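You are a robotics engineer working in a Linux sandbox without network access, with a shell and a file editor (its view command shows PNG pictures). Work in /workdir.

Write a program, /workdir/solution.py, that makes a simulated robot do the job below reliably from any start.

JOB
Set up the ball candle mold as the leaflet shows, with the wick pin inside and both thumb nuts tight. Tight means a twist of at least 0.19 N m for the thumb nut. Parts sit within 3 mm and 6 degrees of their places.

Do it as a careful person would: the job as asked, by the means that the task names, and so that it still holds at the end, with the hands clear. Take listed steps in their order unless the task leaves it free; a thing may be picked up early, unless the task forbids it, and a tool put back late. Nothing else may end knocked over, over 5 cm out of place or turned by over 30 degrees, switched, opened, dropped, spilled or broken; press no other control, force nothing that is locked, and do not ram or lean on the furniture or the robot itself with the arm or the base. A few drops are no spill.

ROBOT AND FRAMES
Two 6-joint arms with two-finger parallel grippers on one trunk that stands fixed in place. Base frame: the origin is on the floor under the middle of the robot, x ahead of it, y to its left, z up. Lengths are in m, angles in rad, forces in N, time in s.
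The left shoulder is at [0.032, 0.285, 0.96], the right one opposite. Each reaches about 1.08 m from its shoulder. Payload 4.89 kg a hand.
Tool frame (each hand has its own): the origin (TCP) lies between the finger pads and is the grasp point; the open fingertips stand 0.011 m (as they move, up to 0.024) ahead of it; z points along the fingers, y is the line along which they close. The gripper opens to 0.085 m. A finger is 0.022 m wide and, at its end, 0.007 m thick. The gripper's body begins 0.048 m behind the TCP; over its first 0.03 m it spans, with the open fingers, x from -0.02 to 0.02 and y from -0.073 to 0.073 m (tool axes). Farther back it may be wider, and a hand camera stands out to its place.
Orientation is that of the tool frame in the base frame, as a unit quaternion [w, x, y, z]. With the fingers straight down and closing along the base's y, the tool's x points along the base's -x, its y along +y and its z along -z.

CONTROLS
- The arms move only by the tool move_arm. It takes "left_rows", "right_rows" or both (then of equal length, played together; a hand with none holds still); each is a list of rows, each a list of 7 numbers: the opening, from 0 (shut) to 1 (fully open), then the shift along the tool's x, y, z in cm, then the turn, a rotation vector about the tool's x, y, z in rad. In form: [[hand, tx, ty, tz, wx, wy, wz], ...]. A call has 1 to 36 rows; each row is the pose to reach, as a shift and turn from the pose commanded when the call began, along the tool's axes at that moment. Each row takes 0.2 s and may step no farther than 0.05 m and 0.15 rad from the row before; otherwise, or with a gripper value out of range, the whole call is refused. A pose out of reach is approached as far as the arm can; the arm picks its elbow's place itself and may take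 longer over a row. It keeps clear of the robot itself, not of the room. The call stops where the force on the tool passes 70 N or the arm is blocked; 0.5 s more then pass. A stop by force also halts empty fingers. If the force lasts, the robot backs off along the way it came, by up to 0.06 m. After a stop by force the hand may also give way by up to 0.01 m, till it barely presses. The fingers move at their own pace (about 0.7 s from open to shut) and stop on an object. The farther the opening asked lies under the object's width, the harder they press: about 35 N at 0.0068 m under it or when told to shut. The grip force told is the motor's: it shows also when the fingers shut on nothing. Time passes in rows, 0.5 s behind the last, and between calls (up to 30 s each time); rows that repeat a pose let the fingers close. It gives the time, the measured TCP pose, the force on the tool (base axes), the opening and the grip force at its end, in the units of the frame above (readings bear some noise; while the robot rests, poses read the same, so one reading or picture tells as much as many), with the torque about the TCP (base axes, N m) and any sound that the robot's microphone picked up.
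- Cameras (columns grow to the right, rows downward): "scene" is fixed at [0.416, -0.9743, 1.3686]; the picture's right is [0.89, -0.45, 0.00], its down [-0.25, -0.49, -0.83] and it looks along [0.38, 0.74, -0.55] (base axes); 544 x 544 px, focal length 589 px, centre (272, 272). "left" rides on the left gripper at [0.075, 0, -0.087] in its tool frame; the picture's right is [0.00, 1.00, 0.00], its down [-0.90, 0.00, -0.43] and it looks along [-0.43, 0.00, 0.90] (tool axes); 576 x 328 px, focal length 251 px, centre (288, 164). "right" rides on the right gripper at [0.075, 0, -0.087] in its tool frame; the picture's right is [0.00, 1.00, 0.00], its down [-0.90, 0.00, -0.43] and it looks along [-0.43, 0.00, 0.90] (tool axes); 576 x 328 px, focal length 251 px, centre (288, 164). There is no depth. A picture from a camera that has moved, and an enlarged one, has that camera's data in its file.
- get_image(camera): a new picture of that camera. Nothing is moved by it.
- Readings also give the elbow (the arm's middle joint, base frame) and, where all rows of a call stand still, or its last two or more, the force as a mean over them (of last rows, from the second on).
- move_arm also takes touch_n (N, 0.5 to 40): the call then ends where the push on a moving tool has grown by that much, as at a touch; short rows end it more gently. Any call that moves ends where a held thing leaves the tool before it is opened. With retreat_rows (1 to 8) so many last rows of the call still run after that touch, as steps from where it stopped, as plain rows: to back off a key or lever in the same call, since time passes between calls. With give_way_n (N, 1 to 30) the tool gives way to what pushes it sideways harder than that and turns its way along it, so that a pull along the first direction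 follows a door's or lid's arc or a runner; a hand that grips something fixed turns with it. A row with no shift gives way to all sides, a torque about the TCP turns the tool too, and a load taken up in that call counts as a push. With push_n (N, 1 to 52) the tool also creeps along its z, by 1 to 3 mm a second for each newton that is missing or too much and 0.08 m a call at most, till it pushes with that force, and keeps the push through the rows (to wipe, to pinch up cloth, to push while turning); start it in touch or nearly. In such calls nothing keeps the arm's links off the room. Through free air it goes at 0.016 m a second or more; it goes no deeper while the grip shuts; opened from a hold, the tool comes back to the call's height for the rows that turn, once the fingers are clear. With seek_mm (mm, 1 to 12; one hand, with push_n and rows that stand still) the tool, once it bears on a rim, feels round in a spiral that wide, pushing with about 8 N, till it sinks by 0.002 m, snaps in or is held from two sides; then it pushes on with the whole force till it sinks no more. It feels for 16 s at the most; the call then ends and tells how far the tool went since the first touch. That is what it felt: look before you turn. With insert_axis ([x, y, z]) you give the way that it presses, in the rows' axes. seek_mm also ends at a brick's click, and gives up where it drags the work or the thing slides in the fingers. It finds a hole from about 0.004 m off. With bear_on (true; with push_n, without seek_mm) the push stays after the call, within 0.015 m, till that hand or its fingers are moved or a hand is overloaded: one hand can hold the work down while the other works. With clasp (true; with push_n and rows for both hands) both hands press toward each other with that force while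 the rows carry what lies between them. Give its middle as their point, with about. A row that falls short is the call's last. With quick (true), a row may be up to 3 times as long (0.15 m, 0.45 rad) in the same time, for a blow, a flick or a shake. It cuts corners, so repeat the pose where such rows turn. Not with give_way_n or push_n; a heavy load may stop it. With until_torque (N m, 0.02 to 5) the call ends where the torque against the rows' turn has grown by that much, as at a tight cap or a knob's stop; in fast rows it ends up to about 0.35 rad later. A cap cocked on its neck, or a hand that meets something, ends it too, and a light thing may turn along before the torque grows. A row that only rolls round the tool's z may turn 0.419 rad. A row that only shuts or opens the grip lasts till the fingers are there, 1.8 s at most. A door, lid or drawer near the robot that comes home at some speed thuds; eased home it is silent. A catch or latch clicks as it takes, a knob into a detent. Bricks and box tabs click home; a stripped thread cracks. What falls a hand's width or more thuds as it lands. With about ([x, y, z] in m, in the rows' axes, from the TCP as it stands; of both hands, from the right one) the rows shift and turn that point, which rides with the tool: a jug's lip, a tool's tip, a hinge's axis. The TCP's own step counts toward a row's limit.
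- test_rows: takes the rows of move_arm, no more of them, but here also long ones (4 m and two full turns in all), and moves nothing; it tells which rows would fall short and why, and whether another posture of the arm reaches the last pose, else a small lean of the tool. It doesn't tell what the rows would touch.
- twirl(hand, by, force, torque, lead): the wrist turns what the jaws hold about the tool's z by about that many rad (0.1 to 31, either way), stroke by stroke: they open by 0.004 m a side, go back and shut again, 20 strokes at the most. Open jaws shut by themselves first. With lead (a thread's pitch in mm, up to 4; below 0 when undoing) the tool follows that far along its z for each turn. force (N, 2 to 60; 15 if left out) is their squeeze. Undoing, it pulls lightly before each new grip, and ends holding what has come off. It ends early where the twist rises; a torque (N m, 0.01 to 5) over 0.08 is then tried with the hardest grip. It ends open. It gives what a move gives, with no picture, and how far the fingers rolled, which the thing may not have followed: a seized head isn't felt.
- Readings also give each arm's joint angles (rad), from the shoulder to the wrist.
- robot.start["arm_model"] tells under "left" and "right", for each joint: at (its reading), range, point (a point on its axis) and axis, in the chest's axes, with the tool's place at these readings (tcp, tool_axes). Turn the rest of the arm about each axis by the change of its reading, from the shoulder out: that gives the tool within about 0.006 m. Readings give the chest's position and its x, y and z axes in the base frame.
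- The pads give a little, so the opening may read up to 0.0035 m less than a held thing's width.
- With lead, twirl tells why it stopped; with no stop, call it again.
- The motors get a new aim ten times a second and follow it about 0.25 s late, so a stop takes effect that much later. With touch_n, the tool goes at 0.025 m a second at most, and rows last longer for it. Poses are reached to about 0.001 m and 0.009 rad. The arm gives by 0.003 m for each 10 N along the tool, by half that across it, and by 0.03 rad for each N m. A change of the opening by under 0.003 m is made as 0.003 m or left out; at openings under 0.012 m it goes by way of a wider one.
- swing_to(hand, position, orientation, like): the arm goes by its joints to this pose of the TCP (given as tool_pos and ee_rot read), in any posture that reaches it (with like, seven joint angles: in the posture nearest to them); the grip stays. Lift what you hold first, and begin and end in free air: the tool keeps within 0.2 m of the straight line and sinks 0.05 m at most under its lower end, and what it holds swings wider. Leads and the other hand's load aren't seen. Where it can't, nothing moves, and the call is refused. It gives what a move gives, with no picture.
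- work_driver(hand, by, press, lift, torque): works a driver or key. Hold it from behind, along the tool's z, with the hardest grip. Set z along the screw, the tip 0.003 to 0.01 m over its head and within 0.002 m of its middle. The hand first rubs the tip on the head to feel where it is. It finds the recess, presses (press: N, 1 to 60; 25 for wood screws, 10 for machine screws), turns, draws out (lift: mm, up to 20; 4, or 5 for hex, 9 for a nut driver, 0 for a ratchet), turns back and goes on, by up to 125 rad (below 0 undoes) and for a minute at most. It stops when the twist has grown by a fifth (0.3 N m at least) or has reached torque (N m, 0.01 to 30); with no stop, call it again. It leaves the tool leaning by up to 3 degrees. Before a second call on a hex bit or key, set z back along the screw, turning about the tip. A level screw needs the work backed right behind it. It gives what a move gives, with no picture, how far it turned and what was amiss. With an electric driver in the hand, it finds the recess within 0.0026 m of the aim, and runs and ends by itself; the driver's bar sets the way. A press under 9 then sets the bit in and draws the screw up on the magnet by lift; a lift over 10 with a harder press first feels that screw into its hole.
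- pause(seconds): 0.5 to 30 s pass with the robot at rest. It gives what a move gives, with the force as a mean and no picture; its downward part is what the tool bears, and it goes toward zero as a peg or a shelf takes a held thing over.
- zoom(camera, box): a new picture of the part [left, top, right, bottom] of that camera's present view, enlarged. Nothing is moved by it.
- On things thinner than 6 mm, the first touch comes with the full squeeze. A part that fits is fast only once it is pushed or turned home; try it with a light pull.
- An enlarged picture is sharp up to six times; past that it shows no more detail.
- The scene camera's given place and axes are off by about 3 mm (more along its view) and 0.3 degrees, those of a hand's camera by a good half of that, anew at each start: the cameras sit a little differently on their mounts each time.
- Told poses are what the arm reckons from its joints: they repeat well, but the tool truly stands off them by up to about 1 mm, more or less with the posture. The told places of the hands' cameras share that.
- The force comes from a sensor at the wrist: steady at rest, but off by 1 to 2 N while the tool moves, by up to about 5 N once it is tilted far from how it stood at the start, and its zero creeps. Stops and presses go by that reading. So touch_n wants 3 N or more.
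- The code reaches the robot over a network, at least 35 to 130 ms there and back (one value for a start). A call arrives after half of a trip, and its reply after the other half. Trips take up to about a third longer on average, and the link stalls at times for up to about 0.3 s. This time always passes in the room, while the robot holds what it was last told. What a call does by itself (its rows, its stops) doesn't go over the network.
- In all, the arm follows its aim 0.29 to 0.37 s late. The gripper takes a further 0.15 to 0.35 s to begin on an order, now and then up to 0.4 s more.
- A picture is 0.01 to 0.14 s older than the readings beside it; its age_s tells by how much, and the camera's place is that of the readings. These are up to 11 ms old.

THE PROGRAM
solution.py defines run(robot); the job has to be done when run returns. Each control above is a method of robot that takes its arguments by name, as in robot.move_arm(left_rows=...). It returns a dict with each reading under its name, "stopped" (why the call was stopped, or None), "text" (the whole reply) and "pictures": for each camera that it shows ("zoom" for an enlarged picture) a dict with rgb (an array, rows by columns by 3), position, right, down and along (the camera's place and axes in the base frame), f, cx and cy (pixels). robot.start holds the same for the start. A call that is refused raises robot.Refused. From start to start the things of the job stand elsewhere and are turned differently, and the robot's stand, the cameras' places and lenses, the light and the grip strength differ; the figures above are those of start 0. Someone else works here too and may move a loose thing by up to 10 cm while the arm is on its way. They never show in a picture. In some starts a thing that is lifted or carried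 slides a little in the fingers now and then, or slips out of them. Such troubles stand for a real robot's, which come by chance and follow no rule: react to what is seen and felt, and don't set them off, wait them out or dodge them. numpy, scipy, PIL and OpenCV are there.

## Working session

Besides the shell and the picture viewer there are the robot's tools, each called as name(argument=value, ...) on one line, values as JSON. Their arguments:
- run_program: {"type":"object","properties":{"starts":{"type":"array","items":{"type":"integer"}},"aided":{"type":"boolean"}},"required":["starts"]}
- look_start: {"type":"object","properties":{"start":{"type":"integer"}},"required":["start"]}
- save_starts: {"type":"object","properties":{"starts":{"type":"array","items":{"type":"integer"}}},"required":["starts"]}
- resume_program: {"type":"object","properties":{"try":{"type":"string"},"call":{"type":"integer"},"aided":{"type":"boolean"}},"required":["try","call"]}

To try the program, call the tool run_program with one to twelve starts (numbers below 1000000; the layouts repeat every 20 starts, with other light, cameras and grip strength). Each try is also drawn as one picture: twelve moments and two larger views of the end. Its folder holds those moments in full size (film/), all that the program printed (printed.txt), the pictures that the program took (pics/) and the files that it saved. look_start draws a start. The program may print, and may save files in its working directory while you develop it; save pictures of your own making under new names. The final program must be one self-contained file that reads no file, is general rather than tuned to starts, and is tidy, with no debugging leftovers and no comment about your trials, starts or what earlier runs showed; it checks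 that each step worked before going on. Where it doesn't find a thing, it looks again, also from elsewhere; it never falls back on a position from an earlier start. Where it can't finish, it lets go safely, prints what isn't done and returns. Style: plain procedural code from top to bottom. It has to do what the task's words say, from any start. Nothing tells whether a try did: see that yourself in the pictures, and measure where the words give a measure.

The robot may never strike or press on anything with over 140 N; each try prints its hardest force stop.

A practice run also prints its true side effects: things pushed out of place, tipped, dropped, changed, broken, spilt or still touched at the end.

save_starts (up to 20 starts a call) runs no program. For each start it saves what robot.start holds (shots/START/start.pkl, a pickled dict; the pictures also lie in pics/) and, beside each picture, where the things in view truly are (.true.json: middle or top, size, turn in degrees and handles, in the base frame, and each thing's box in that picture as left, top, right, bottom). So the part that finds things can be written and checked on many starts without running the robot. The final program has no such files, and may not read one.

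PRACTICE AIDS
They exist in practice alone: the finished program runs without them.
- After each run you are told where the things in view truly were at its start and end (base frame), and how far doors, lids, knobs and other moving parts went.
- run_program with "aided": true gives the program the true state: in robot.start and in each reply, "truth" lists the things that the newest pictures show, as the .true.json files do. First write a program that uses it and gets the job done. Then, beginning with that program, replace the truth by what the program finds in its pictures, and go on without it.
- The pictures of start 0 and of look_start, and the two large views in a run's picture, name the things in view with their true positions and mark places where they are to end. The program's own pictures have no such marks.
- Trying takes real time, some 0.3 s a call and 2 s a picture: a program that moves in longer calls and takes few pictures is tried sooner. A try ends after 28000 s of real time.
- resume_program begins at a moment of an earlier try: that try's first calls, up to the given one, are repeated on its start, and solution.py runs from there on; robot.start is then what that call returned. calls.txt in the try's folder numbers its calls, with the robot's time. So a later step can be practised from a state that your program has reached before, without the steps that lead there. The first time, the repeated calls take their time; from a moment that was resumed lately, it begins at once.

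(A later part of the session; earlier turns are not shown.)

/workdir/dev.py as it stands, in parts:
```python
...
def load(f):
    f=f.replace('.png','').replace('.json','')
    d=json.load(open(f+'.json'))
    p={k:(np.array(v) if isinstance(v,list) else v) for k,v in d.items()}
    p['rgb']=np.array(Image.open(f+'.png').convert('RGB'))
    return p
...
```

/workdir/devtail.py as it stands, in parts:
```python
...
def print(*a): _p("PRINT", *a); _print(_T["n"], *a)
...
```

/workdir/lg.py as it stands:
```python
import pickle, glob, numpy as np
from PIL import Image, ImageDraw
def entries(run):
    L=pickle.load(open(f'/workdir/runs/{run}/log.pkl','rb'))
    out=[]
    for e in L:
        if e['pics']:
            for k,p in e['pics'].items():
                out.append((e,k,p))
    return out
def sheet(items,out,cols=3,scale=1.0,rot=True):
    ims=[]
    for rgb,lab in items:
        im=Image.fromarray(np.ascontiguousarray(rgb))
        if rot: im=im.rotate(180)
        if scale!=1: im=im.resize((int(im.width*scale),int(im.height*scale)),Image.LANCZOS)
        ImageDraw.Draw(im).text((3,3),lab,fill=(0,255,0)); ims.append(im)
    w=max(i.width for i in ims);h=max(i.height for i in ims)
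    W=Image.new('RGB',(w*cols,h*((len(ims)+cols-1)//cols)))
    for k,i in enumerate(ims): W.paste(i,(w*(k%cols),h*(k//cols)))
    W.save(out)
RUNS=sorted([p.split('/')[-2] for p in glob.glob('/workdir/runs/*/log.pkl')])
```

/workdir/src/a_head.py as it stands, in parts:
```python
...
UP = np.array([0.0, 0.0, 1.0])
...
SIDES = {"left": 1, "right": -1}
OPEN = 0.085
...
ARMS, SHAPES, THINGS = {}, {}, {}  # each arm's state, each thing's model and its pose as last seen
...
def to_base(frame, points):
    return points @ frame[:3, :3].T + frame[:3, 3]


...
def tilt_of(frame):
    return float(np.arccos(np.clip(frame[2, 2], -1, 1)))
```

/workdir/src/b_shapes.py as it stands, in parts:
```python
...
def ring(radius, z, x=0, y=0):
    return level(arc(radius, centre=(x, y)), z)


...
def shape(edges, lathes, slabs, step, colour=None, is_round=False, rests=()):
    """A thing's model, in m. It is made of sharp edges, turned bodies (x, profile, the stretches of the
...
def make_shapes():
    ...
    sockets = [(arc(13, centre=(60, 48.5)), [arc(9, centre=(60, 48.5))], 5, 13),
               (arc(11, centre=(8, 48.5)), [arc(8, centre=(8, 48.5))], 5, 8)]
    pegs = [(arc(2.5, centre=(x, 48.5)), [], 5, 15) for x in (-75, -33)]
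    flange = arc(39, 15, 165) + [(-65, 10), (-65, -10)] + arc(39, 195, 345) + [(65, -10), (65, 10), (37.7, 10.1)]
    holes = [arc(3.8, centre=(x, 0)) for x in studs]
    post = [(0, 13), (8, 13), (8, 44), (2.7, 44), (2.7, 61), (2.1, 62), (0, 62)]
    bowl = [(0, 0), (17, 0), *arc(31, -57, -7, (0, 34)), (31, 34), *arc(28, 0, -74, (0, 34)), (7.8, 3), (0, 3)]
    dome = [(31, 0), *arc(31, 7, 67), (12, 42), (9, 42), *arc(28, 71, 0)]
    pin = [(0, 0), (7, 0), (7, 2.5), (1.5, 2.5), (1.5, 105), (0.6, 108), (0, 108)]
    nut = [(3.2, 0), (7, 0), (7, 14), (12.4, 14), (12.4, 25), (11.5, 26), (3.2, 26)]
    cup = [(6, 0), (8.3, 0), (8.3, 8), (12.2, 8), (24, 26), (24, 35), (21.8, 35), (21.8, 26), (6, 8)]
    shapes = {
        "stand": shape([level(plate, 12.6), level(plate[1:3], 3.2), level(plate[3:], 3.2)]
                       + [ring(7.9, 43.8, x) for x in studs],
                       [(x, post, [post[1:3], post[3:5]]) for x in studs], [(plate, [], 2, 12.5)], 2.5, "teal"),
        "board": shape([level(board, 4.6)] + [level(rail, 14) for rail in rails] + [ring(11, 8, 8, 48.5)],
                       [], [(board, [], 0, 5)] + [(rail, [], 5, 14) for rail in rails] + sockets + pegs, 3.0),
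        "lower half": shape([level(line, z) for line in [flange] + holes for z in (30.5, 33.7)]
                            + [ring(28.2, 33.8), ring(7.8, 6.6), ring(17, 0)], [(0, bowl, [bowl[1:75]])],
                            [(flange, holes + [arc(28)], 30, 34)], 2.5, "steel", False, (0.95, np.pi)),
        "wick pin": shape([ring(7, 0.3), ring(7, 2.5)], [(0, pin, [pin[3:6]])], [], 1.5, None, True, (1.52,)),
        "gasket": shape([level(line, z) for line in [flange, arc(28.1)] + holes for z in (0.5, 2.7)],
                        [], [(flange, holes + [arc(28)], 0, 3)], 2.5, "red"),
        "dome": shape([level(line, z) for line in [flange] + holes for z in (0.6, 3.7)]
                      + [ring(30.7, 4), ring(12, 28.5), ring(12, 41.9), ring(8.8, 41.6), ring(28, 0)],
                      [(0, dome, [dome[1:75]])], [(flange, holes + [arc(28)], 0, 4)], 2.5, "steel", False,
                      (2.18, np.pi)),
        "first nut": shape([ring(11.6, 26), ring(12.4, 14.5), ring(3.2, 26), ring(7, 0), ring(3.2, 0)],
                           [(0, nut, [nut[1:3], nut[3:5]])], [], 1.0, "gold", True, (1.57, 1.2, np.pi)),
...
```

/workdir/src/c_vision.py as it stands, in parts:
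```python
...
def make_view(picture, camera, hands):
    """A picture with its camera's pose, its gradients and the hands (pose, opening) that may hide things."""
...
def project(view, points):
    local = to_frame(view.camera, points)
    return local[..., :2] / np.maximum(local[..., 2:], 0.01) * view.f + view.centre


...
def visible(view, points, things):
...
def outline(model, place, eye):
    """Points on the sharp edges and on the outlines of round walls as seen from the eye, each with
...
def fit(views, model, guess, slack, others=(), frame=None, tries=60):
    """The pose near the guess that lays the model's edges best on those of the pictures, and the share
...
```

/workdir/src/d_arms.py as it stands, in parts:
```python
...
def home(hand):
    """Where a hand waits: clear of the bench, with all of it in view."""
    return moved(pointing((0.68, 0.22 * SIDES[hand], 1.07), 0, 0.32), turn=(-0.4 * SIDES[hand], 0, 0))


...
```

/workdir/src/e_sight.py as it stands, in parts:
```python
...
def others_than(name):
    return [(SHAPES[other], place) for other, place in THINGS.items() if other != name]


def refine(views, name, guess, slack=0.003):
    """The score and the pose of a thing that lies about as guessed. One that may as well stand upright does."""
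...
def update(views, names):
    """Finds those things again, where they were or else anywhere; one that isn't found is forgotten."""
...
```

```bash
cd /workdir && wc -l runs/013_start2/out.txt; head -130 runs/013_start2/out.txt | cut -c1-190
```

```text
642 runs/013_start2/out.txt
[8 8]   search (-0.05, 0.25) [0] ['0.57', '0.57', '0.56'] 1s
[8 8]   search (-0.33, -0.03) [0] ['0.24', '0.24', '0.23'] 1s
[8 8]   refine stand 0.55 (850.3 -13.6 740.0 y83 t0.0) err [-1.7  1.4 -0. ] y0 T0
[8 8]   refine stand 0.55 (850.3 -13.6 740.0 y83 t0.0) err [-1.7  1.4 -0. ] y0 T0
[8 8]   refine stand 0.55 (850.4 -13.6 740.0 y83 t0.0) err [-1.6  1.4 -0. ] y0 T0
[21 32] mount [-0.8  1.5 -1.8] [-3.8 -1.6 -0.6] (853.3 -15.2 740.0 y84 t0.0) 0.73
[32 52] mount [-1.2  0.1 -1. ] [-1.6  1.   0.7] (851.0 -14.1 740.0 y83 t0.0) 0.72
[34 52]   refine stand 0.69 (852.0 -14.8 740.0 y83 t0.0) err [-0.   0.2  0. ] y0 T0
[34 52]   refine stand 0.60 (852.3 -16.0 740.0 y83 t0.0) err [ 0.3 -1.   0. ] y0 T0
[34 52] offsets [(array([-1.1,  0.5,  0. ]), array([ 0.2,  0.2, -0. ])), (array([ 1.1, -0.5, -0. ]), array([-0.1,  1.4, -0. ]))]
[38 52]   refine stand 0.75 (851.9 -14.4 740.0 y83 t0.0) err [-0.1  0.6  0. ] y0 T0
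[38 52]   search (-0.05, 0.25) [0] ['0.36', '0.28', '0.22'] 2s
[38 52]   search (-0.33, -0.03) [0] ['0.61', '0.61', '0.61'] 2s
[38 52]   refine board 0.59 (876.8 -204.9 740.0 y-0 t0.0) err [-0.2  1.1 -0.5] y90 T0
[38 52]   refine board 0.59 (876.8 -204.9 740.0 y-0 t0.0) err [-0.2  1.1 -0.5] y90 T0
[38 52]   refine board 0.59 (876.8 -204.9 740.0 y-0 t0.0) err [-0.2  1.1 -0.5] y90 T0
[38 52]   search (-0.05, 0.25) [0] ['0.55', '0.55', '0.54'] 1s
[38 52]   search (-0.33, -0.03) [0] ['0.31', '0.26', '0.22'] 2s
[38 52]   refine lower half 0.55 (783.5 158.1 740.1 y-87 t0.0) err [-0.5  1.1  0.1] y-1 T0
[38 52]   refine lower half 0.55 (783.5 158.1 740.1 y-87 t0.0) err [-0.5  1.1  0.1] y-1 T0
[38 52]   refine lower half 0.55 (783.5 158.1 740.1 y-87 t0.0) err [-0.5  1.1  0.1] y-1 T0
[38 52]   search (-0.05, 0.25) [0] ['0.13', '0.09', '0.09'] 0s
[38 52]   search (-0.33, -0.03) [0] ['0.65'] 0s
[38 52]   refine wick pin 0.65 (884.6 -155.9 746.7 y-0 t0.0) err [-0.4  1.1  1.7] y0 T0
[38 52]   refine wick pin 0.13 (836.1 55.9 781.8 y0 t0.0) err [-48.9 212.9  36.8] y-0 T0
[38 52]   refine wick pin 0.08 (833.5 49.7 758.1 y-0 t2.7) err [-50.9 209.2  13. ] y0 T0
[38 52]   search (-0.05, 0.25) [0] [] 0s
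[38 52]   search (-0.33, -0.03) [0] ['0.69', '0.68', '0.68'] 1s
[38 52]   refine gasket 0.67 (876.2 -234.1 754.8 y-0 t0.0) err [-0.8  0.9  1.3] y-0 T0
[38 52]   refine gasket 0.67 (876.2 -234.1 754.8 y-0 t0.0) err [-0.8  0.9  1.3] y-0 T0
[38 52]   refine gasket 0.67 (876.2 -234.1 754.8 y-0 t0.0) err [-0.8  0.9  1.3] y-0 T0
[38 52]   search (-0.05, 0.25) [0] ['0.64', '0.63', '0.63'] 2s
[38 52]   search (-0.33, -0.03) [0] ['0.44', '0.43', '0.43'] 2s
[38 52]   refine dome 0.62 (911.0 159.6 739.7 y-100 t0.0) err [ 0.   0.6 -0.3] y0 T0
[38 52]   refine dome 0.63 (911.0 159.6 739.7 y80 t0.0) err [ 0.   0.6 -0.3] y0 T0
[38 52]   refine dome 0.63 (911.0 159.6 739.7 y80 t0.0) err [ 0.   0.6 -0.3] y0 T0
[38 52]   search (-0.05, 0.25) [0] [] 0s
[38 52]   search (-0.33, -0.03) [0] ['0.64', '0.60'] 0s
[38 52]   refine first nut 0.67 (801.6 -155.8 745.9 y-0 t0.0) err [-0.4  1.2  0.9] y-0 T0
[38 52]   refine first nut 0.62 (843.7 -156.0 745.8 y-2 t0.0) err [-0.3  1.   0.8] y-0 T0
[38 52]   search (-0.05, 0.25) [0] [] 0s
[38 52]   search (-0.33, -0.03) [0] ['0.60'] 0s
[38 52]   refine second nut 0.62 (843.7 -156.0 745.8 y-2 t0.0) err [-0.3  1.   0.8] y-0 T0
[38 52]   search (-0.05, 0.25) [0] [] 0s
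[38 52]   search (-0.33, -0.03) [0] ['0.67'] 0s
[38 52]   refine cup 0.67 (936.7 -156.4 745.3 y-0 t0.0) err [-0.3  0.6  0.8] y0 T0
[38 52] SURVEY 0 18s cpu, 58s real
[38 52] PLAN lower half left cost 0.16 pt [ 0.  0. 32.] tool (783.0 158.5 776.7 y143 t172.6) end (851.5 -13.9 790.6 y133 t172.6) goal (851.9 -14.4 754.0 y-97 t0.0) 0s
[43 78]   refine lower half 0.54 (783.1 157.8 740.2 y-86 t1.1) err [-0.7  1.   0.2] y-0 T0
[48 83]   refine lower half 0.60 (783.3 158.1 740.5 y-86 t0.0) err [-0.7  1.1  0.5] y-0 T0
[49 85] TOOK lower half 0.0776
[54 93]   refine stand 0.62 (852.0 -14.6 740.0 y83 t0.0) err [0.  0.4 0. ] y0 T0
[54 93]   held lower half 0.65 (851.8 -13.7 782.4 y-97 t0.7) moved [0.6 0.6 0.1] 0.7 deg err [0.  1.3 1.4] y-0 T1
[56 99]     move_arm left F [0.1, 0.1, 1.0] M [-0.06, 0.09, 0.0] w 0.0772  stopped in row 20 (left hand): the force on the tool changed by as much as  
[58 99]   refine stand 0.64 (852.2 -14.6 740.0 y83 t0.0) err [0.2 0.4 0. ] y0 T0
[58 99]   held lower half 0.66 (852.1 -14.7 755.1 y-97 t0.2) moved [-0.1 -0.2 -0.1] 0.2 deg err [-0.   1.3  0.1] y0 T0
[59 101] RELEASED
[67 110]   refine stand 0.69 (851.5 -14.3 740.0 y83 t0.0) err [-0.5  0.7  0. ] y0 T0
[67 110]   refine board 0.72 (876.5 -204.8 740.0 y-0 t0.0) err [-0.5  1.2 -0.5] y90 T0
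[67 110]   refine lower half 0.52 (851.3 -14.8 755.0 y-97 t0.0) err [-0.7  1.2  1. ] y-0 T0
[67 110]   refine wick pin 0.63 (884.0 -155.9 747.2 y-0 t0.0) err [-1.   1.1  2.2] y0 T0
[67 110]   refine gasket 0.67 (875.7 -234.0 754.9 y-0 t0.0) err [-1.3  1.   1.4] y-0 T0
[67 110]   refine dome 0.60 (910.8 159.6 739.7 y80 t0.0) err [-0.2  0.6 -0.3] y0 T0
[67 110]   refine first nut 0.64 (801.2 -155.8 746.1 y-1 t0.0) err [-0.8  1.2  1.1] y-0 T0
[67 110]   refine second nut 0.58 (843.2 -155.9 746.0 y-2 t0.0) err [-0.8  1.1  1. ] y0 T0
[67 110]   refine cup 0.65 (936.2 -156.3 745.5 y-1 t0.0) err [-0.8  0.7  1. ] y0 T0
[67 110] SURVEY 1 2s cpu, 106s real
[67 110] PLAN lower half right cost 0.13 pt [ 0.  0. 32.] tool (850.8 -15.1 791.6 y-147 t172.6) end (838.9 -23.2 791.6 y-141 t172.6) goal (839.4 -22.8 755.0 y-91 t0.0) 0s
[72 121]   refine lower half 0.61 (851.4 -14.8 754.9 y-97 t0.0) err [-0.6  1.2  0.9] y0 T0
[77 126]   refine lower half 0.66 (851.3 -15.0 754.8 y-97 t0.0) err [-0.7  1.   0.8] y0 T0
[78 128] TOOK lower half 0.0776
[88 141]   refine stand 0.65 (842.0 -18.1 740.0 y88 t0.0) err [-1.   0.9  0. ] y-0 T0
[88 141]   refine board 0.68 (876.4 -204.6 740.0 y-0 t0.0) err [-0.6  1.4 -0.5] y90 T0
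[88 141]   refine lower half 0.54 (840.8 -19.1 755.2 y-92 t0.0) err [-1.2  0.9  1.2] y-0 T0
[88 141]   refine wick pin 0.62 (883.8 -155.7 747.3 y-0 t0.0) err [-1.2  1.3  2.3] y-0 T0
[88 141]   refine gasket 0.68 (875.4 -233.8 755.2 y-0 t0.0) err [-1.6  1.2  1.7] y-0 T0
[88 141]   refine dome 0.61 (910.4 159.5 740.2 y80 t0.0) err [-0.6  0.5  0.2] y0 T0
[88 141]   refine first nut 0.65 (800.9 -155.6 746.4 y-1 t0.0) err [-1.1  1.4  1.4] y-0 T0
[88 141]   refine second nut 0.59 (842.8 -155.8 746.3 y-3 t0.0) err [-1.2  1.2  1.3] y0 T0
[88 141]   refine cup 0.65 (935.8 -156.1 745.8 y-1 t0.0) err [-1.2  0.9  1.3] y-0 T0
[88 141] SURVEY 1 2s cpu, 128s real
[88 141] PLAN lower half left cost 0.12 pt [ 0.  0. 32.] tool (840.4 -18.7 791.8 y138 t172.6) end (832.4 -14.8 791.8 y140 t172.6) goal (832.9 -15.1 755.2 y-90 t0.0) 0s
[93 152]   refine lower half 0.67 (841.6 -18.8 755.0 y-92 t0.0) err [-0.4  1.2  1. ] y-0 T0
[98 157]   refine lower half 0.67 (841.5 -18.8 754.9 y-92 t0.0) err [-0.5  1.2  0.9] y-0 T0
[99 160] TOOK lower half 0.0776
[109 172]   refine stand 0.68 (838.7 -16.9 740.0 y88 t0.0) err [-0.3  1.1  0. ] y-0 T0
[109 172]   refine board 0.72 (876.5 -204.6 740.0 y-0 t0.0) err [-0.5  1.4 -0.5] y90 T0
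[109 172]   refine lower half 0.55 (837.4 -17.0 754.9 y-93 t0.0) err [-0.6  1.   0.9] y-1 T0
[109 172]   refine wick pin 0.61 (884.1 -155.6 747.0 y-0 t0.0) err [-0.9  1.4  2. ] y-0 T0
[109 172]   refine gasket 0.67 (875.8 -233.8 754.9 y-0 t0.0) err [-1.2  1.2  1.4] y-0 T0
[109 172]   refine dome 0.62 (910.8 159.7 740.0 y80 t0.0) err [-0.2  0.7 -0. ] y0 T0
[109 172]   refine first nut 0.65 (801.3 -155.5 746.1 y-1 t0.0) err [-0.7  1.5  1.1] y-0 T0
[109 172]   refine second nut 0.61 (843.2 -155.7 746.0 y-5 t0.0) err [-0.8  1.3  1. ] y0 T0
[109 172]   refine cup 0.67 (936.3 -156.1 745.5 y-2 t0.0) err [-0.7  0.9  1. ] y-0 T0
[109 172] SURVEY 1 2s cpu, 150s real
[109 172] PLAN wick pin right cost 0.04 pt [ 0.  0. 65.] tool (882.4 -156.0 826.0 y-165 t172.6) end (835.6 -17.4 836.0 y-167 t172.6) goal (837.4 -17.0 757.0 y-2 t0.0) 0s
[113 181]   refine wick pin 0.66 (884.6 -156.2 747.0 y-0 t0.0) err [-0.4  0.8  2. ] y-0 T0
[119 188]   refine wick pin 0.68 (884.5 -156.2 746.4 y-0 t0.0) err [-0.5  0.8  1.4] y0 T0
[120 190] TOOK wick pin 0.0032
[126 198]   refine stand 0.64 (838.8 -17.3 740.0 y88 t0.0) err [-0.2  0.7  0. ] y-0 T0
[126 198]   refine lower half 0.63 (837.6 -17.2 754.7 y-93 t0.0) err [-0.4  0.8  0.7] y-1 T0
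[126 198]   held wick pin 0.46 (837.1 -15.5 770.2 y-3 t0.8) moved [-0.4  1.3 -0.5] 0.9 deg err [-0.3 -0.   1.2] y-0 T0
[126 198]   held wick pin 0.49 (837.3 -15.6 770.0 y-2 t0.1) moved [-0.3  1.2 -0.6] 0.2 deg err [-0.7  0.3  1. ] y-0 T0
[126 198]   held wick pin 0.49 (837.3 -15.7 770.0 y-2 t0.1) moved [-0.2  1.1 -0.7] 0.3 deg err [-0.8  0.4  1. ] y-0 T0
[128 203]     move_arm right F [0.3, 0.2, 0.2] M [-0.02, 0.01, 0.0] w 0.0032  stopped in row 12 (right hand): the force on the tool changed by as much as 
[130 203]   refine stand 0.65 (838.8 -17.2 740.0 y88 t0.0) err [-0.2  0.8  0. ] y-0 T0
[130 203]   refine lower half 0.63 (837.6 -17.2 754.7 y-93 t0.0) err [-0.4  0.8  0.7] y-1 T0
[130 203]   held wick pin 0.53 (837.4 -16.7 760.2 y-3 t0.7) moved [-0.4  0.3  1.7] 0.6 deg err [-0.1  0.9  2.2] y0 T1
[133 205]   refine stand 0.65 (838.8 -17.3 740.0 y88 t0.0) err [-0.2  0.8  0. ] y-0 T0
[133 205]   refine lower half 0.61 (837.8 -17.3 754.5 y-93 t0.0) err [-0.2  0.7  0.5] y-1 T0
[133 205]   held wick pin 0.52 (837.5 -17.1 771.6 y-2 t0.2) moved [ 0.5 -0.3 -1.5] 0.8 deg err [-0.5  1.   1.6] y0 T1
[142 216]     move_arm right F [-0.2, -0.2, 0.1] M [0.02, -0.01, 0.01] w 0.0032  stopped in row 12 (right hand): the force on the tool changed by as much as 
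[144 216]   refine stand 0.64 (838.9 -17.2 740.0 y88 t0.0) err [-0.1  0.8  0. ] y-0 T0
[144 216]   refine lower half 0.64 (837.6 -17.1 754.7 y-93 t0.0) err [-0.4  0.9  0.7] y-1 T0
[144 216]   held wick pin 0.50 (837.0 -16.5 759.0 y-2 t0.0) moved [-0.2  0.1  0.4] 0.2 deg err [-0.9  0.5  1. ] y0 T1
[144 216]   held wick pin 0.54 (836.8 -16.4 760.9 y-3 t1.5) moved [-0.5  0.2  2.3] 1.6 deg err [-0.1 -0.2  2.9] y-0 T1
[144 216]   held wick pin 0.54 (836.8 -16.4 760.9 y-3 t1.6) moved [-0.5  0.2  2.3] 1.8 deg err [-0.  -0.3  2.9] y0 T1
[147 218]   refine stand 0.65 (838.8 -17.2 740.0 y88 t0.0) err [-0.2  0.8  0. ] y-0 T0
[147 218]   refine lower half 0.63 (837.6 -17.2 754.6 y-93 t0.0) err [-0.4  0.8  0.6] y-1 T0
[147 218]   held wick pin 0.47 (837.3 -16.9 770.7 y-2 t0.3) moved [ 0.4 -0.3 -0.8] 0.4 deg err [0.2 0.3 0.7] y-0 T1
[147 218]   held wick pin 0.47 (837.3 -16.9 770.7 y-3 t0.1) moved [ 0.4 -0.2 -0.8] 0.2 deg err [0.4 0.1 0.7] y0 T1
[147 218]   held wick pin 0.47 (837.3 -17.0 770.6 y-2 t0.2) moved [ 0.5 -0.3 -0.9] 0.3 deg err [0.2 0.2 0.6] y-0 T1
[153 227]     move_arm right F [-0.2, 0.0, 0.3] M [0.03, -0.04, 0.01] w 0.0032  stopped in row 12 (right hand): the force on the tool changed by as much as 
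[155 227]   refine stand 0.65 (838.9 -17.3 740.0 y88 t0.0) err [-0.1  0.7  0. ] y-0 T0
[155 227]   refine lower half 0.63 (837.9 -17.9 754.6 y-93 t0.0) err [-0.1  1.1  0.6] y-1 T0
[155 227]   held wick pin 0.52 (838.2 -19.1 758.8 y-2 t1.4) moved [ 0.4 -0.8  0.6] 1.3 deg err [-0.6  1.   0.8] y0 T1
[156 229] RELEASED
[163 236]   refine stand 0.70 (838.8 -16.9 740.0 y88 t0.0) err [-0.2  1.1  0. ] y-0 T0
[163 236]   refine board 0.72 (876.7 -204.6 740.0 y-0 t0.0) err [-0.3  1.4 -0.5] y90 T0
[163 236]   refine lower half 0.54 (837.7 -17.7 755.0 y-93 t0.0) err [-0.3  1.3  1. ] y-1 T0
```

```bash
cd /workdir && cat > v.sh <<'E'
#!/bin/bash
# condensed log: v.sh run [from] [to]
awk -v a=${2:-0} -v b=${3:-99999} '{n=substr($1,2)+0; if(n>=a&&n<=b) print}' runs/$1/out.txt | grep -v -E "refine (stand|board)|  search" | sed -e 's/  */ /g' -e 's/stopped in row \([0-9]*\) ([a-z]* hand): the force on the tool.*/touch \1/' | cut -c1-170
E
chmod +x v.sh; ./v.sh 013_start2 160 626 | grep -v -E "refine (first|second|cup|dome)" | awk 'NR<=45 || /PRINT|SURVEY|PLAN/' | head -75
```

```text
[163 236] refine lower half 0.54 (837.7 -17.7 755.0 y-93 t0.0) err [-0.3 1.3 1. ] y-1 T0
[163 236] refine wick pin 0.52 (837.4 -18.4 760.8 y-2 t0.0) err [-0.6 0.6 3.8] y0 T0
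[163 236] refine gasket 0.67 (875.9 -233.8 754.9 y-0 t0.0) err [-1.1 1.2 1.4] y-0 T0
[163 236] SURVEY 1 2s cpu, 210s real
[163 236] PLAN wick pin right cost 0.05 pt [ 0. 0. 65.] tool (835.6 -18.3 839.8 y178 t172.6) end (835.9 -18.1 836.0 y-167 t172.6) goal (837.7 -17.7 757.0 y13 t0.0) 0s
[168 246] refine wick pin 0.63 (837.4 -18.6 759.1 y-2 t0.0) err [-0.6 0.4 2.1] y-0 T0
[173 253] refine wick pin 0.64 (837.0 -18.2 759.1 y-2 t0.0) err [-1. 0.8 2.1] y-0 T0
[174 255] TOOK wick pin 0.0032
[180 259] refine lower half 0.64 (837.8 -17.9 754.6 y-92 t0.0) err [-0.2 1.1 0.6] y-0 T0
[180 259] held wick pin 0.51 (838.2 -16.6 770.4 y13 t0.9) moved [ 0.2 1.4 -0.6] 0.8 deg err [-0.2 0.8 1.4] y0 T0
[183 265] move_arm right F [0.4, 0.1, 0.5] M [0.0, 0.06, 0.01] w 0.0032 touch 12
[185 265] refine lower half 0.65 (837.9 -17.9 754.6 y-93 t0.0) err [-0.1 1.1 0.6] y-1 T0
[185 265] held wick pin 0.54 (837.3 -17.2 759.1 y13 t0.2) moved [-0.4 0.2 0.7] 0.2 deg err [-0.7 0.7 1.1] y-0 T1
[188 267] refine lower half 0.61 (837.9 -17.9 754.7 y-93 t0.0) err [-0.1 1.1 0.7] y-1 T0
[188 267] held wick pin 0.47 (837.4 -17.5 771.6 y13 t0.6) moved [-0. -0.2 -0.5] 0.5 deg err [-0.1 0.1 1.6] y-0 T1
[188 267] held wick pin 0.51 (837.6 -17.7 771.5 y13 t1.4) moved [ 0.2 -0.4 -0.6] 1.6 deg err [-1.2 1.3 1.5] y-0 T1
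[188 267] held wick pin 0.51 (837.6 -17.8 771.5 y13 t1.5) moved [ 0.2 -0.4 -0.7] 1.7 deg err [-1.2 1.3 1.5] y0 T1
[191 272] move_arm right F [-0.2, 0.2, 0.5] M [0.02, -0.02, 0.01] w 0.0032 touch 12
[193 272] refine lower half 0.62 (837.9 -17.8 754.7 y-93 t0.0) err [-0.1 1.2 0.7] y-1 T0
[193 272] held wick pin 0.50 (837.2 -16.9 759.0 y13 t0.5) moved [0.3 0. 0.5] 0.5 deg err [-0.3 0.8 1. ] y0 T1
[193 272] held wick pin 0.52 (837.0 -17.0 760.9 y13 t0.3) moved [ 0.1 -0.1 2.4] 0.3 deg err [-0.3 0.9 2.9] y0 T1
[193 272] held wick pin 0.53 (837.0 -17.1 760.8 y13 t0.9) moved [ 0.2 -0.1 2.3] 1.1 deg err [-0.7 1.3 2.8] y-0 T1
[196 274] refine lower half 0.62 (837.9 -17.8 754.8 y-93 t0.0) err [-0.1 1.2 0.8] y-1 T0
[196 274] held wick pin 0.51 (837.3 -16.7 771.4 y13 t0.4) moved [-0.4 0.1 -0. ] 0.2 deg err [-0. 1.1 1.4] y0 T1
[199 279] move_arm right F [-0.1, 0.2, -0.3] M [-0.01, -0.02, 0.01] w 0.0032 touch 9
[201 279] refine lower half 0.62 (837.9 -17.9 754.6 y-93 t0.0) err [-0.1 1.1 0.6] y-1 T0
[201 279] held wick pin 0.49 (838.8 -19.2 762.6 y13 t0.7) moved [ 0.4 -0.2 -0.1] 0.3 deg err [-0.6 0.2 1.6] y-0 T1
[201 279] held wick pin 0.51 (838.7 -19.1 762.8 y12 t0.3) moved [ 0.3 -0.1 0.1] 0.7 deg err [-0.1 -0.3 1.7] y-0 T1
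[201 279] held wick pin 0.51 (838.6 -19.0 762.9 y12 t0.5) moved [ 0.2 -0.1 0.3] 1.0 deg err [-0. -0.3 1.9] y-0 T1
[204 281] refine lower half 0.63 (838.0 -18.0 754.5 y-93 t0.0) err [-0. 1. 0.5] y-1 T0
[204 281] held wick pin 0.54 (839.0 -19.6 770.4 y13 t0.8) moved [ 0.3 -0.1 -0.6] 0.3 deg err [-0.3 1.2 0.4] y-0 T1
[211 291] move_arm right F [0.2, 0.0, 0.1] M [0.02, 0.0, 0.03] w 0.0032 touch 13
[213 291] refine lower half 0.64 (838.1 -17.8 754.6 y-93 t0.0) err [-0.9 1.2 0.6] y-1 T0
[213 291] held wick pin 0.56 (838.1 -16.9 759.1 y12 t1.1) moved [-0.7 0.6 0.7] 1.0 deg err [-0.2 0.3 1.1] y-0 T0
[216 293] refine lower half 0.62 (838.1 -17.7 754.7 y-93 t0.0) err [-0.9 1.3 0.7] y-1 T0
[216 293] held wick pin 0.49 (837.5 -16.8 772.1 y12 t1.4) moved [-0.2 0.2 0.3] 0.3 deg err [-0.5 0.3 2.1] y-0 T0
[216 293] held wick pin 0.58 (838.1 -17.4 771.6 y13 t1.3) moved [ 0.3 -0.3 -0.2] 2.5 deg err [-1.7 1.6 1.6] y0 T0
[220 299] move_arm right F [0.1, 0.2, 0.3] M [-0.02, 0.03, 0.01] w 0.0032 touch 12
[222 299] refine lower half 0.62 (838.2 -17.9 754.6 y-92 t0.0) err [-0.8 1.1 0.6] y-0 T0
[222 299] held wick pin 0.53 (837.5 -18.4 758.9 y12 t0.3) moved [ 0.2 -0.6 0.1] 0.3 deg err [-1.4 1.8 0.9] y-0 T1
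[223 301] RELEASED
[230 308] refine lower half 0.54 (838.1 -17.7 754.9 y-93 t0.0) err [-0.9 1.3 0.9] y-1 T0
[230 308] refine wick pin 0.54 (837.4 -18.0 760.9 y12 t0.0) err [-0.6 1. 2.9] y0 T0
[230 308] refine gasket 0.68 (876.1 -234.1 754.7 y-0 t0.0) err [-0.9 0.9 1.2] y-0 T0
[230 308] SURVEY 1 2s cpu, 280s real
[230 308] PLAN wick pin right cost 0.05 pt [ 0. 0. 65.] tool (835.6 -17.9 840.0 y177 t172.6) end (836.3 -18.1 836.0 y-168 t172.6) goal (838.1 -17.7 757.0 y27 t0.0) 0s
[275 361] SURVEY 1 2s cpu, 328s real
[275 361] PLAN wick pin right cost 0.06 pt [ 0. 0. 65.] tool (836.2 -17.9 839.9 y-153 t172.6) end (836.3 -18.3 836.0 y-167 t172.6) goal (838.1 -17.9 757.0 y13 t0.0) 0s
[319 412] SURVEY 1 2s cpu, 373s real
[319 412] PLAN wick pin right cost 0.06 pt [ 0. 0. 65.] tool (835.6 -16.7 839.8 y177 t172.6) end (836.2 -17.8 836.0 y-168 t172.6) goal (838.0 -17.4 757.0 y27 t0.0) 0s
[376 475] SURVEY 1 2s cpu, 447s real
[376 475] PLAN wick pin right cost 0.06 pt [ 0. 0. 65.] tool (836.8 -16.9 839.3 y-137 t172.6) end (836.5 -16.6 836.0 y-167 t172.6) goal (838.3 -16.2 757.0 y-2 t0.0) 0s
[410 517] SURVEY 1 2s cpu, 487s real
[410 517] PLAN wick pin right cost 0.05 pt [ 0. 0. 65.] tool (836.0 -15.9 839.9 y177 t172.6) end (836.0 -16.3 836.0 y-168 t172.6) goal (837.8 -15.9 757.0 y12 t0.0) 0s
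[483 594] SURVEY 1 2s cpu, 569s real
[483 594] PLAN wick pin right cost 0.06 pt [ 0. 0. 65.] tool (836.7 -17.4 839.6 y-153 t172.6) end (836.7 -17.1 836.0 y-167 t172.6) goal (838.5 -16.7 757.0 y-2 t0.0) 0s
[514 632] SURVEY 2 2s cpu, 609s real
[514 632] PLAN gasket right cost 1.27 pt [54. 0. 1.5] tool (924.8 -234.1 777.3 y180 t165.1) end (841.0 31.8 815.5 y-92 t165.1) goal (838.8 -17.0 793.0 y88 t0.0) 0s
[551 684] SURVEY 1 2s cpu, 665s real
[551 684] PLAN wick pin right cost 0.07 pt [ 0. 0. 65.] tool (837.0 -17.0 839.1 y178 t172.6) end (836.5 -16.5 836.0 y-168 t172.6) goal (838.3 -16.1 757.0 y12 t0.0) 0s
[612 751] SURVEY 0 28s cpu, 771s real
[612 751] PLAN gasket None 0s
[612 751] PRINT Setback: there is no way to take the gasket
[616 751] SURVEY 0 34s cpu, 821s real
[616 751] PLAN lower half right cost 0.05 pt [ 0. 0. 32.] tool (838.4 -16.9 794.7 y-143 t172.6) end (838.4 -17.2 790.6 y-142 t172.6) goal (838.9 -16.9 754.0 y-92 t0.0) 0s
[623 820] PRINT Setback: the fingers have met something on the way to the lower half
```

```bash
cd /workdir && cat > rp.py <<'E'
import glob,pickle,time,json,sys
from PIL import Image
from lg import sheet
for f in sorted(glob.glob('/workdir/src/*.py')): exec(open(f).read())
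np.set_printoptions(precision=1,suppress=True,linewidth=170)
SHAPES.update(make_shapes())
for h in SIDES: ARMS[h]=SimpleNamespace(offset=np.zeros(3),tool=home(h),load=None,width=OPEN,opening=OPEN)
def ps(P): return "(%.1f %.1f %.1f y%.0f t%.1f)" % (*(P[:3, 3] * 1e3), np.degrees(np.arctan2(P[1, 0], P[0, 0])), np.degrees(tilt_of(P)))
class Run:
    def __init__(s,run):
        s.run=run; s.L=pickle.load(open(f'/workdir/runs/{run}/log2.pkl','rb')); s.V={e[1]:e for e in s.L if e[0]=='view'}
    def view(s,n):
        _,_,hand,pic,cam,hands,things,truth=s.V[n]
        v=make_view(dict(pic,rgb=np.array(Image.open(f'/workdir/runs/{s.run}/pics/{n:03d}_zoom.png').convert('RGB'))),cam,hands)
        v.hand,v.things,v.truth,v.n=hand,things,truth,n; return v
    def at(s,kind,n=None,name=None): return [e for e in s.L if e[0]==kind and (n is None or e[1]==n) and (name is None or e[3]==name)]
def draw(v,things,k=1,names=None):
    im=cv2.resize(np.uint8(v.rgb),None,fx=k,fy=k,interpolation=cv2.INTER_CUBIC); items=[(SHAPES[n],P) for n,P in things.items()]
    for n,P in things.items():
        if names is not None and n not in names: continue
        pts,_=outline(SHAPES[n],P,v.camera[:3,3]); s=visible(v,pts,items)
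        for u in project(v,pts[s]):
            x,y=(u+0.5)*k-0.5; cv2.circle(im,(int(x*16),int(y*16)),10,(0,255,0),-1,cv2.LINE_AA,4)
    return im
def crop(v,im,p,k,r):
    u=((project(v,p)+0.5)*k).astype(int); im=np.pad(im,((r,r),(r,r),(0,0))); u=np.clip(u,0,np.array(im.shape[1::-1])-2*r); return im[u[1]:u[1]+2*r,u[0]:u[0]+2*r]
if __name__=='__main__':
    R=Run(sys.argv[1]); ims=[]
    for a in sys.argv[2:]:
        v=R.view(int(a.rstrip('o'))); later=[e for e in R.L if e[0] in('view',) and e[1]>v.n+3]
        ims.append((draw(v,later[0][6] if a.endswith('oo') and later else v.things) if a.endswith('o') else np.uint8(v.rgb),a+v.hand))
    sheet(ims,'/workdir/pics/a.png',2)
E
cat > t2.py <<'E'
from rp import *
R=Run('013_start2'); ims=[]
for n,z in ((113,0.745),(119,0.745),(118,0.745),(167,0.757),(168,0.757),(173,0.757)):
    v=R.view(n); e=[e for e in R.at('refine',name='wick pin') if n in e[2]][0]; P=e[6][1].copy(); P[2,3]=z+0.0005; th=dict(e[7]); th['wick pin']=P
    k=3 if v.hand=='right' else 4
    for h in (0.002,0.105):
        ims.append((crop(v,draw(v,th,k,['wick pin']),to_base(P,UP*h),k,100),f'{n} {v.hand}'))
sheet(ims,'pics/a.png',6)
E
python t2.py
```

```text
Traceback (most recent call last):
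  File "/workdir/t2.py", line 4, in <module>
    v=R.view(n); e=[e for e in R.at('refine',name='wick pin') if n in e[2]][0]; P=e[6][1].copy(); P[2,3]=z+0.0005; th=dict(e[7]); th['wick pin']=P
  File "/workdir/rp.py", line 14, in view
    v=make_view(dict(pic,rgb=np.array(Image.open(f'/workdir/runs/{s.run}/pics/{n:03d}_zoom.png').convert('RGB'))),cam,hands)
                                      ~~~~~~~~~~^^^^^^^^^^^^^^^^^^^^^^^^^^^^^^^^^^^^^^^^^^^^^^^^
FileNotFoundError: [Errno 2] No such file or directory: '/workdir/runs/013_start2/pics/113_zoom.png'
```

```bash
cd /workdir && ls runs/013_start2/pics | grep png | tr '\n' ' ' | cut -c1-700; ls runs/013_start2/pics | wc -l; du -sh runs/013_start2; ls runs/013_start2; sed -n 110,114p runs/013_start2/calls.txt
```

```text
000_left.png 000_right.png 000_scene.png 006_zoom.png 007_zoom.png 008_zoom.png 009_zoom.png 014_zoom.png 018_zoom.png 021_zoom.png 030_zoom.png 033_zoom.png 037_zoom.png 041_zoom.png 042_zoom.png 043_zoom.png 044_zoom.png 045_zoom.png 046_zoom.png 051_zoom.png 052_zoom.png 057_zoom.png 058_zoom.png 065_zoom.png 066_zoom.png 070_zoom.png 071_zoom.png 078_zoom.png 079_zoom.png 080_zoom.png 081_zoom.png 086_zoom.png 087_zoom.png 092_zoom.png 093_zoom.png 103_zoom.png 104_zoom.png 105_zoom.png 106_zoom.png 111_zoom.png 112_zoom.png 117_zoom.png 118_zoom.png 127_zoom.png 128_zoom.png 129_zoom.png 130_zoom.png 134_zoom.png 135_zoom.png 140_zoom.png 141_zoom.png 148_zoom.png 149_zoom.png 153_zoom.
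554
82M	runs/013_start2
calls.txt
film
film.png
log2.pkl
out.txt
pics
printed.txt
solution.py
110 179.7 s move_arm
111 180.7 s move_arm
112 180.8 s zoom
113 180.9 s zoom
114 183.8 s move_arm
```

```bash
cd /workdir && python - <<'E'
s=open('rp.py').read()
s=s.replace("if e[0]=='view'}\n","if e[0]=='view'}\n        s.F=dict(zip(s.V,sorted(glob.glob(f'/workdir/runs/{run}/pics/*_zoom.png'),key=lambda f:int(f.split('/')[-1][:-9]))[-len(s.V):]))\n")
s=s.replace("f'/workdir/runs/{s.run}/pics/{n:03d}_zoom.png'","s.F[n]")
open('rp.py','w').write(s)
E
python t2.py
```

```text
(no output)
```

View /workdir/pics/a.png

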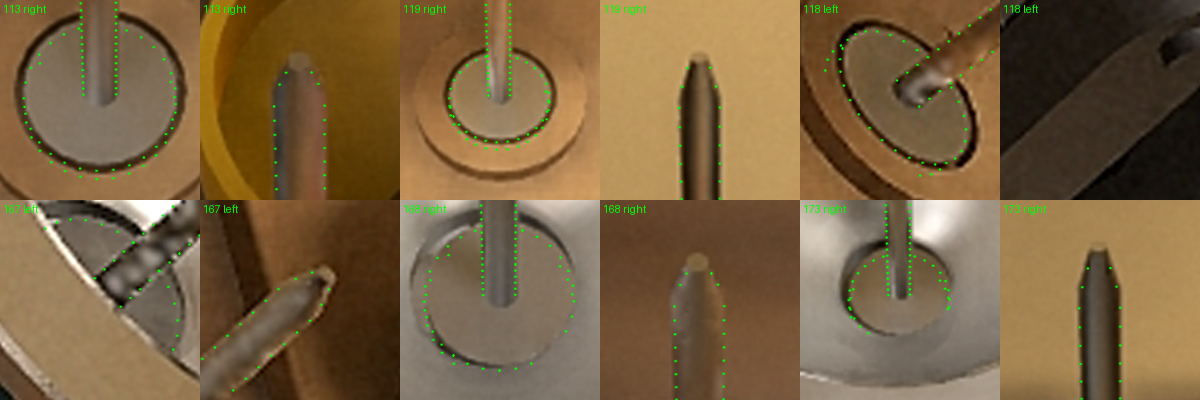

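```bash
cd /workdir && python - <<'E'
s=open('src/b_shapes.py').read()
s=s.replace("pin = [(0, 0), (7, 0), (7, 2.5), (1.5, 2.5), (1.5, 105), (0.6, 108), (0, 108)]","pin = [(0, 0), (7, 0), (7, 3), (1.5, 3), (1.5, 104.5), (0.7, 108), (0, 108)]")
s=s.replace('''shape([ring(7, 0.3), ring(7, 2.5)], [(0, pin, [pin[3:6]])], [], 1.5, None, True, (1.52,)),''','''shape([ring(7, 0.3), ring(7, 3), ring(1.5, 3.2), ring(0.7, 108) * 3],
                          [(0, pin, [pin[3:6], pin[4:6]])], [], 1.5, None, True, (1.52,)),''')
open('src/b_shapes.py','w').write(s)
E
cat > t2.py <<'E'
from rp import *
R=Run('013_start2'); out=[]
for e in R.L:
    if e[0]=='refine' and e[3]=='wick pin' and e[6][0]>0.3:
        THINGS.clear(); THINGS.update(e[7]); g=e[4].copy(); g[2,3]=0.746 if g[2,3]<0.75 else 0.7577
        s,P=refine([R.view(n) for n in e[2]],'wick pin',g,e[5]); out.append('%d/%d %.1f>%.1f %.2f'%(e[1],len(e[2]),e[6][1][2,3]*1e3,P[2,3]*1e3,s))
print(' | '.join(out)); out=[]
for e in R.at('held',name='wick pin')[:40]:
    if e[5][0]<0.003:
        THINGS.clear(); THINGS.update(e[8]); P,s=fit([R.view(n) for n in e[2]],SHAPES['wick pin'],e[4],e[5],others_than('wick pin'),e[6])
        t=[t for t in R.V[e[2][-1]][7] if t['name']=='wick pin'][0]
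        out.append('%d %.1f>%.1f %.2f'%(e[1],(e[7][0][2,3]+0.054-t['centre'][2])*1e3,(P[2,3]+0.054-t['centre'][2])*1e3,s))
print(' | '.join(out))
E
python t2.py
```

```text
38/4 746.7>746.1 0.62 | 67/4 747.2>746.2 0.59 | 88/4 747.3>746.4 0.59 | 109/4 747.0>746.3 0.57 | 113/2 747.0>746.6 0.63 | 119/2 746.4>745.7 0.68 | 163/4 760.8>760.2 0.49 | 168/2 759.1>758.3 0.66 | 173/2 759.1>758.5 0.63 | 230/4 760.9>760.4 0.51 | 235/2 759.8>758.7 0.59 | 242/2 759.0>758.4 0.63 | 275/4 760.9>760.2 0.54 | 280/2 758.3>757.7 0.65 | 287/2 758.6>758.2 0.63 | 319/4 760.8>760.0 0.50 | 324/2 760.8>757.6 0.57 | 329/2 761.2>758.5 0.62 | 376/4 760.3>759.6 0.53 | 381/2 758.2>757.7 0.63 | 388/2 757.9>757.7 0.61 | 410/4 760.9>760.2 0.50 | 415/2 758.6>758.1 0.68 | 420/2 758.8>758.4 0.64 | 483/4 760.6>759.8 0.51 | 488/2 758.1>757.7 0.71 | 496/2 758.2>757.8 0.66 | 514/4 759.8>759.3 0.51 | 551/4 760.1>759.6 0.49 | 556/2 759.2>758.7 0.68 | 561/2 759.0>758.4 0.69 | 612/4 760.6>759.9 0.46 | 612/4 760.8>759.6 0.47 | 612/4 776.6>759.6 0.47 | 612/4 746.2>746.2 0.48 | 612/4 762.2>761.9 0.45 | 612/4 746.0>746.0 0.45 | 612/4 747.6>747.1 0.55 | 612/4 841.8>758.7 0.00 | 612/4 769.6>759.3 0.32 | 616/4 747.3>746.9 0.55 | 630/4 747.5>747.4 0.55 | 644/4 747.2>746.9 0.54 | 658/4 747.4>747.1 0.55 | 672/4 747.3>747.1 0.55 | 687/4 747.1>746.9 0.55
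126 1.2>0.6 0.47 | 130 2.2>1.7 0.55 | 133 1.6>1.2 0.51 | 144 1.0>2.0 0.50 | 147 0.7>0.4 0.46 | 155 0.8>0.4 0.52 | 180 1.4>1.0 0.52 | 185 1.1>0.6 0.52 | 188 1.6>1.3 0.46 | 193 1.0>0.6 0.49 | 196 1.4>1.1 0.50 | 201 1.6>1.1 0.48 | 204 0.4>-0.0 0.52 | 213 1.1>0.6 0.54 | 216 2.1>1.7 0.49 | 222 0.9>0.5 0.53 | 250 0.9>0.5 0.49 | 258 1.2>0.8 0.56 | 261 1.5>1.1 0.55 | 267 0.8>0.3 0.48 | 295 1.3>0.8 0.53 | 299 1.3>0.9 0.54 | 302 0.9>0.4 0.48
```

```bash
cd /workdir && cat > t2.py <<'E'
from rp import *
R=Run('013_start2'); e=R.at('refine',616,'wick pin')[0]; P=e[6][1]; print(ps(P)); th=dict(e[7]); th['wick pin']=P
ims=[]
for n in e[2]:
    v=R.view(n); ims.append((draw(v,th,1,['wick pin']),f'{n}'))
sheet(ims,'pics/a.png',2)
E
python t2.py
```

```text
(745.2 -304.3 747.3 y0 t30.1)
```

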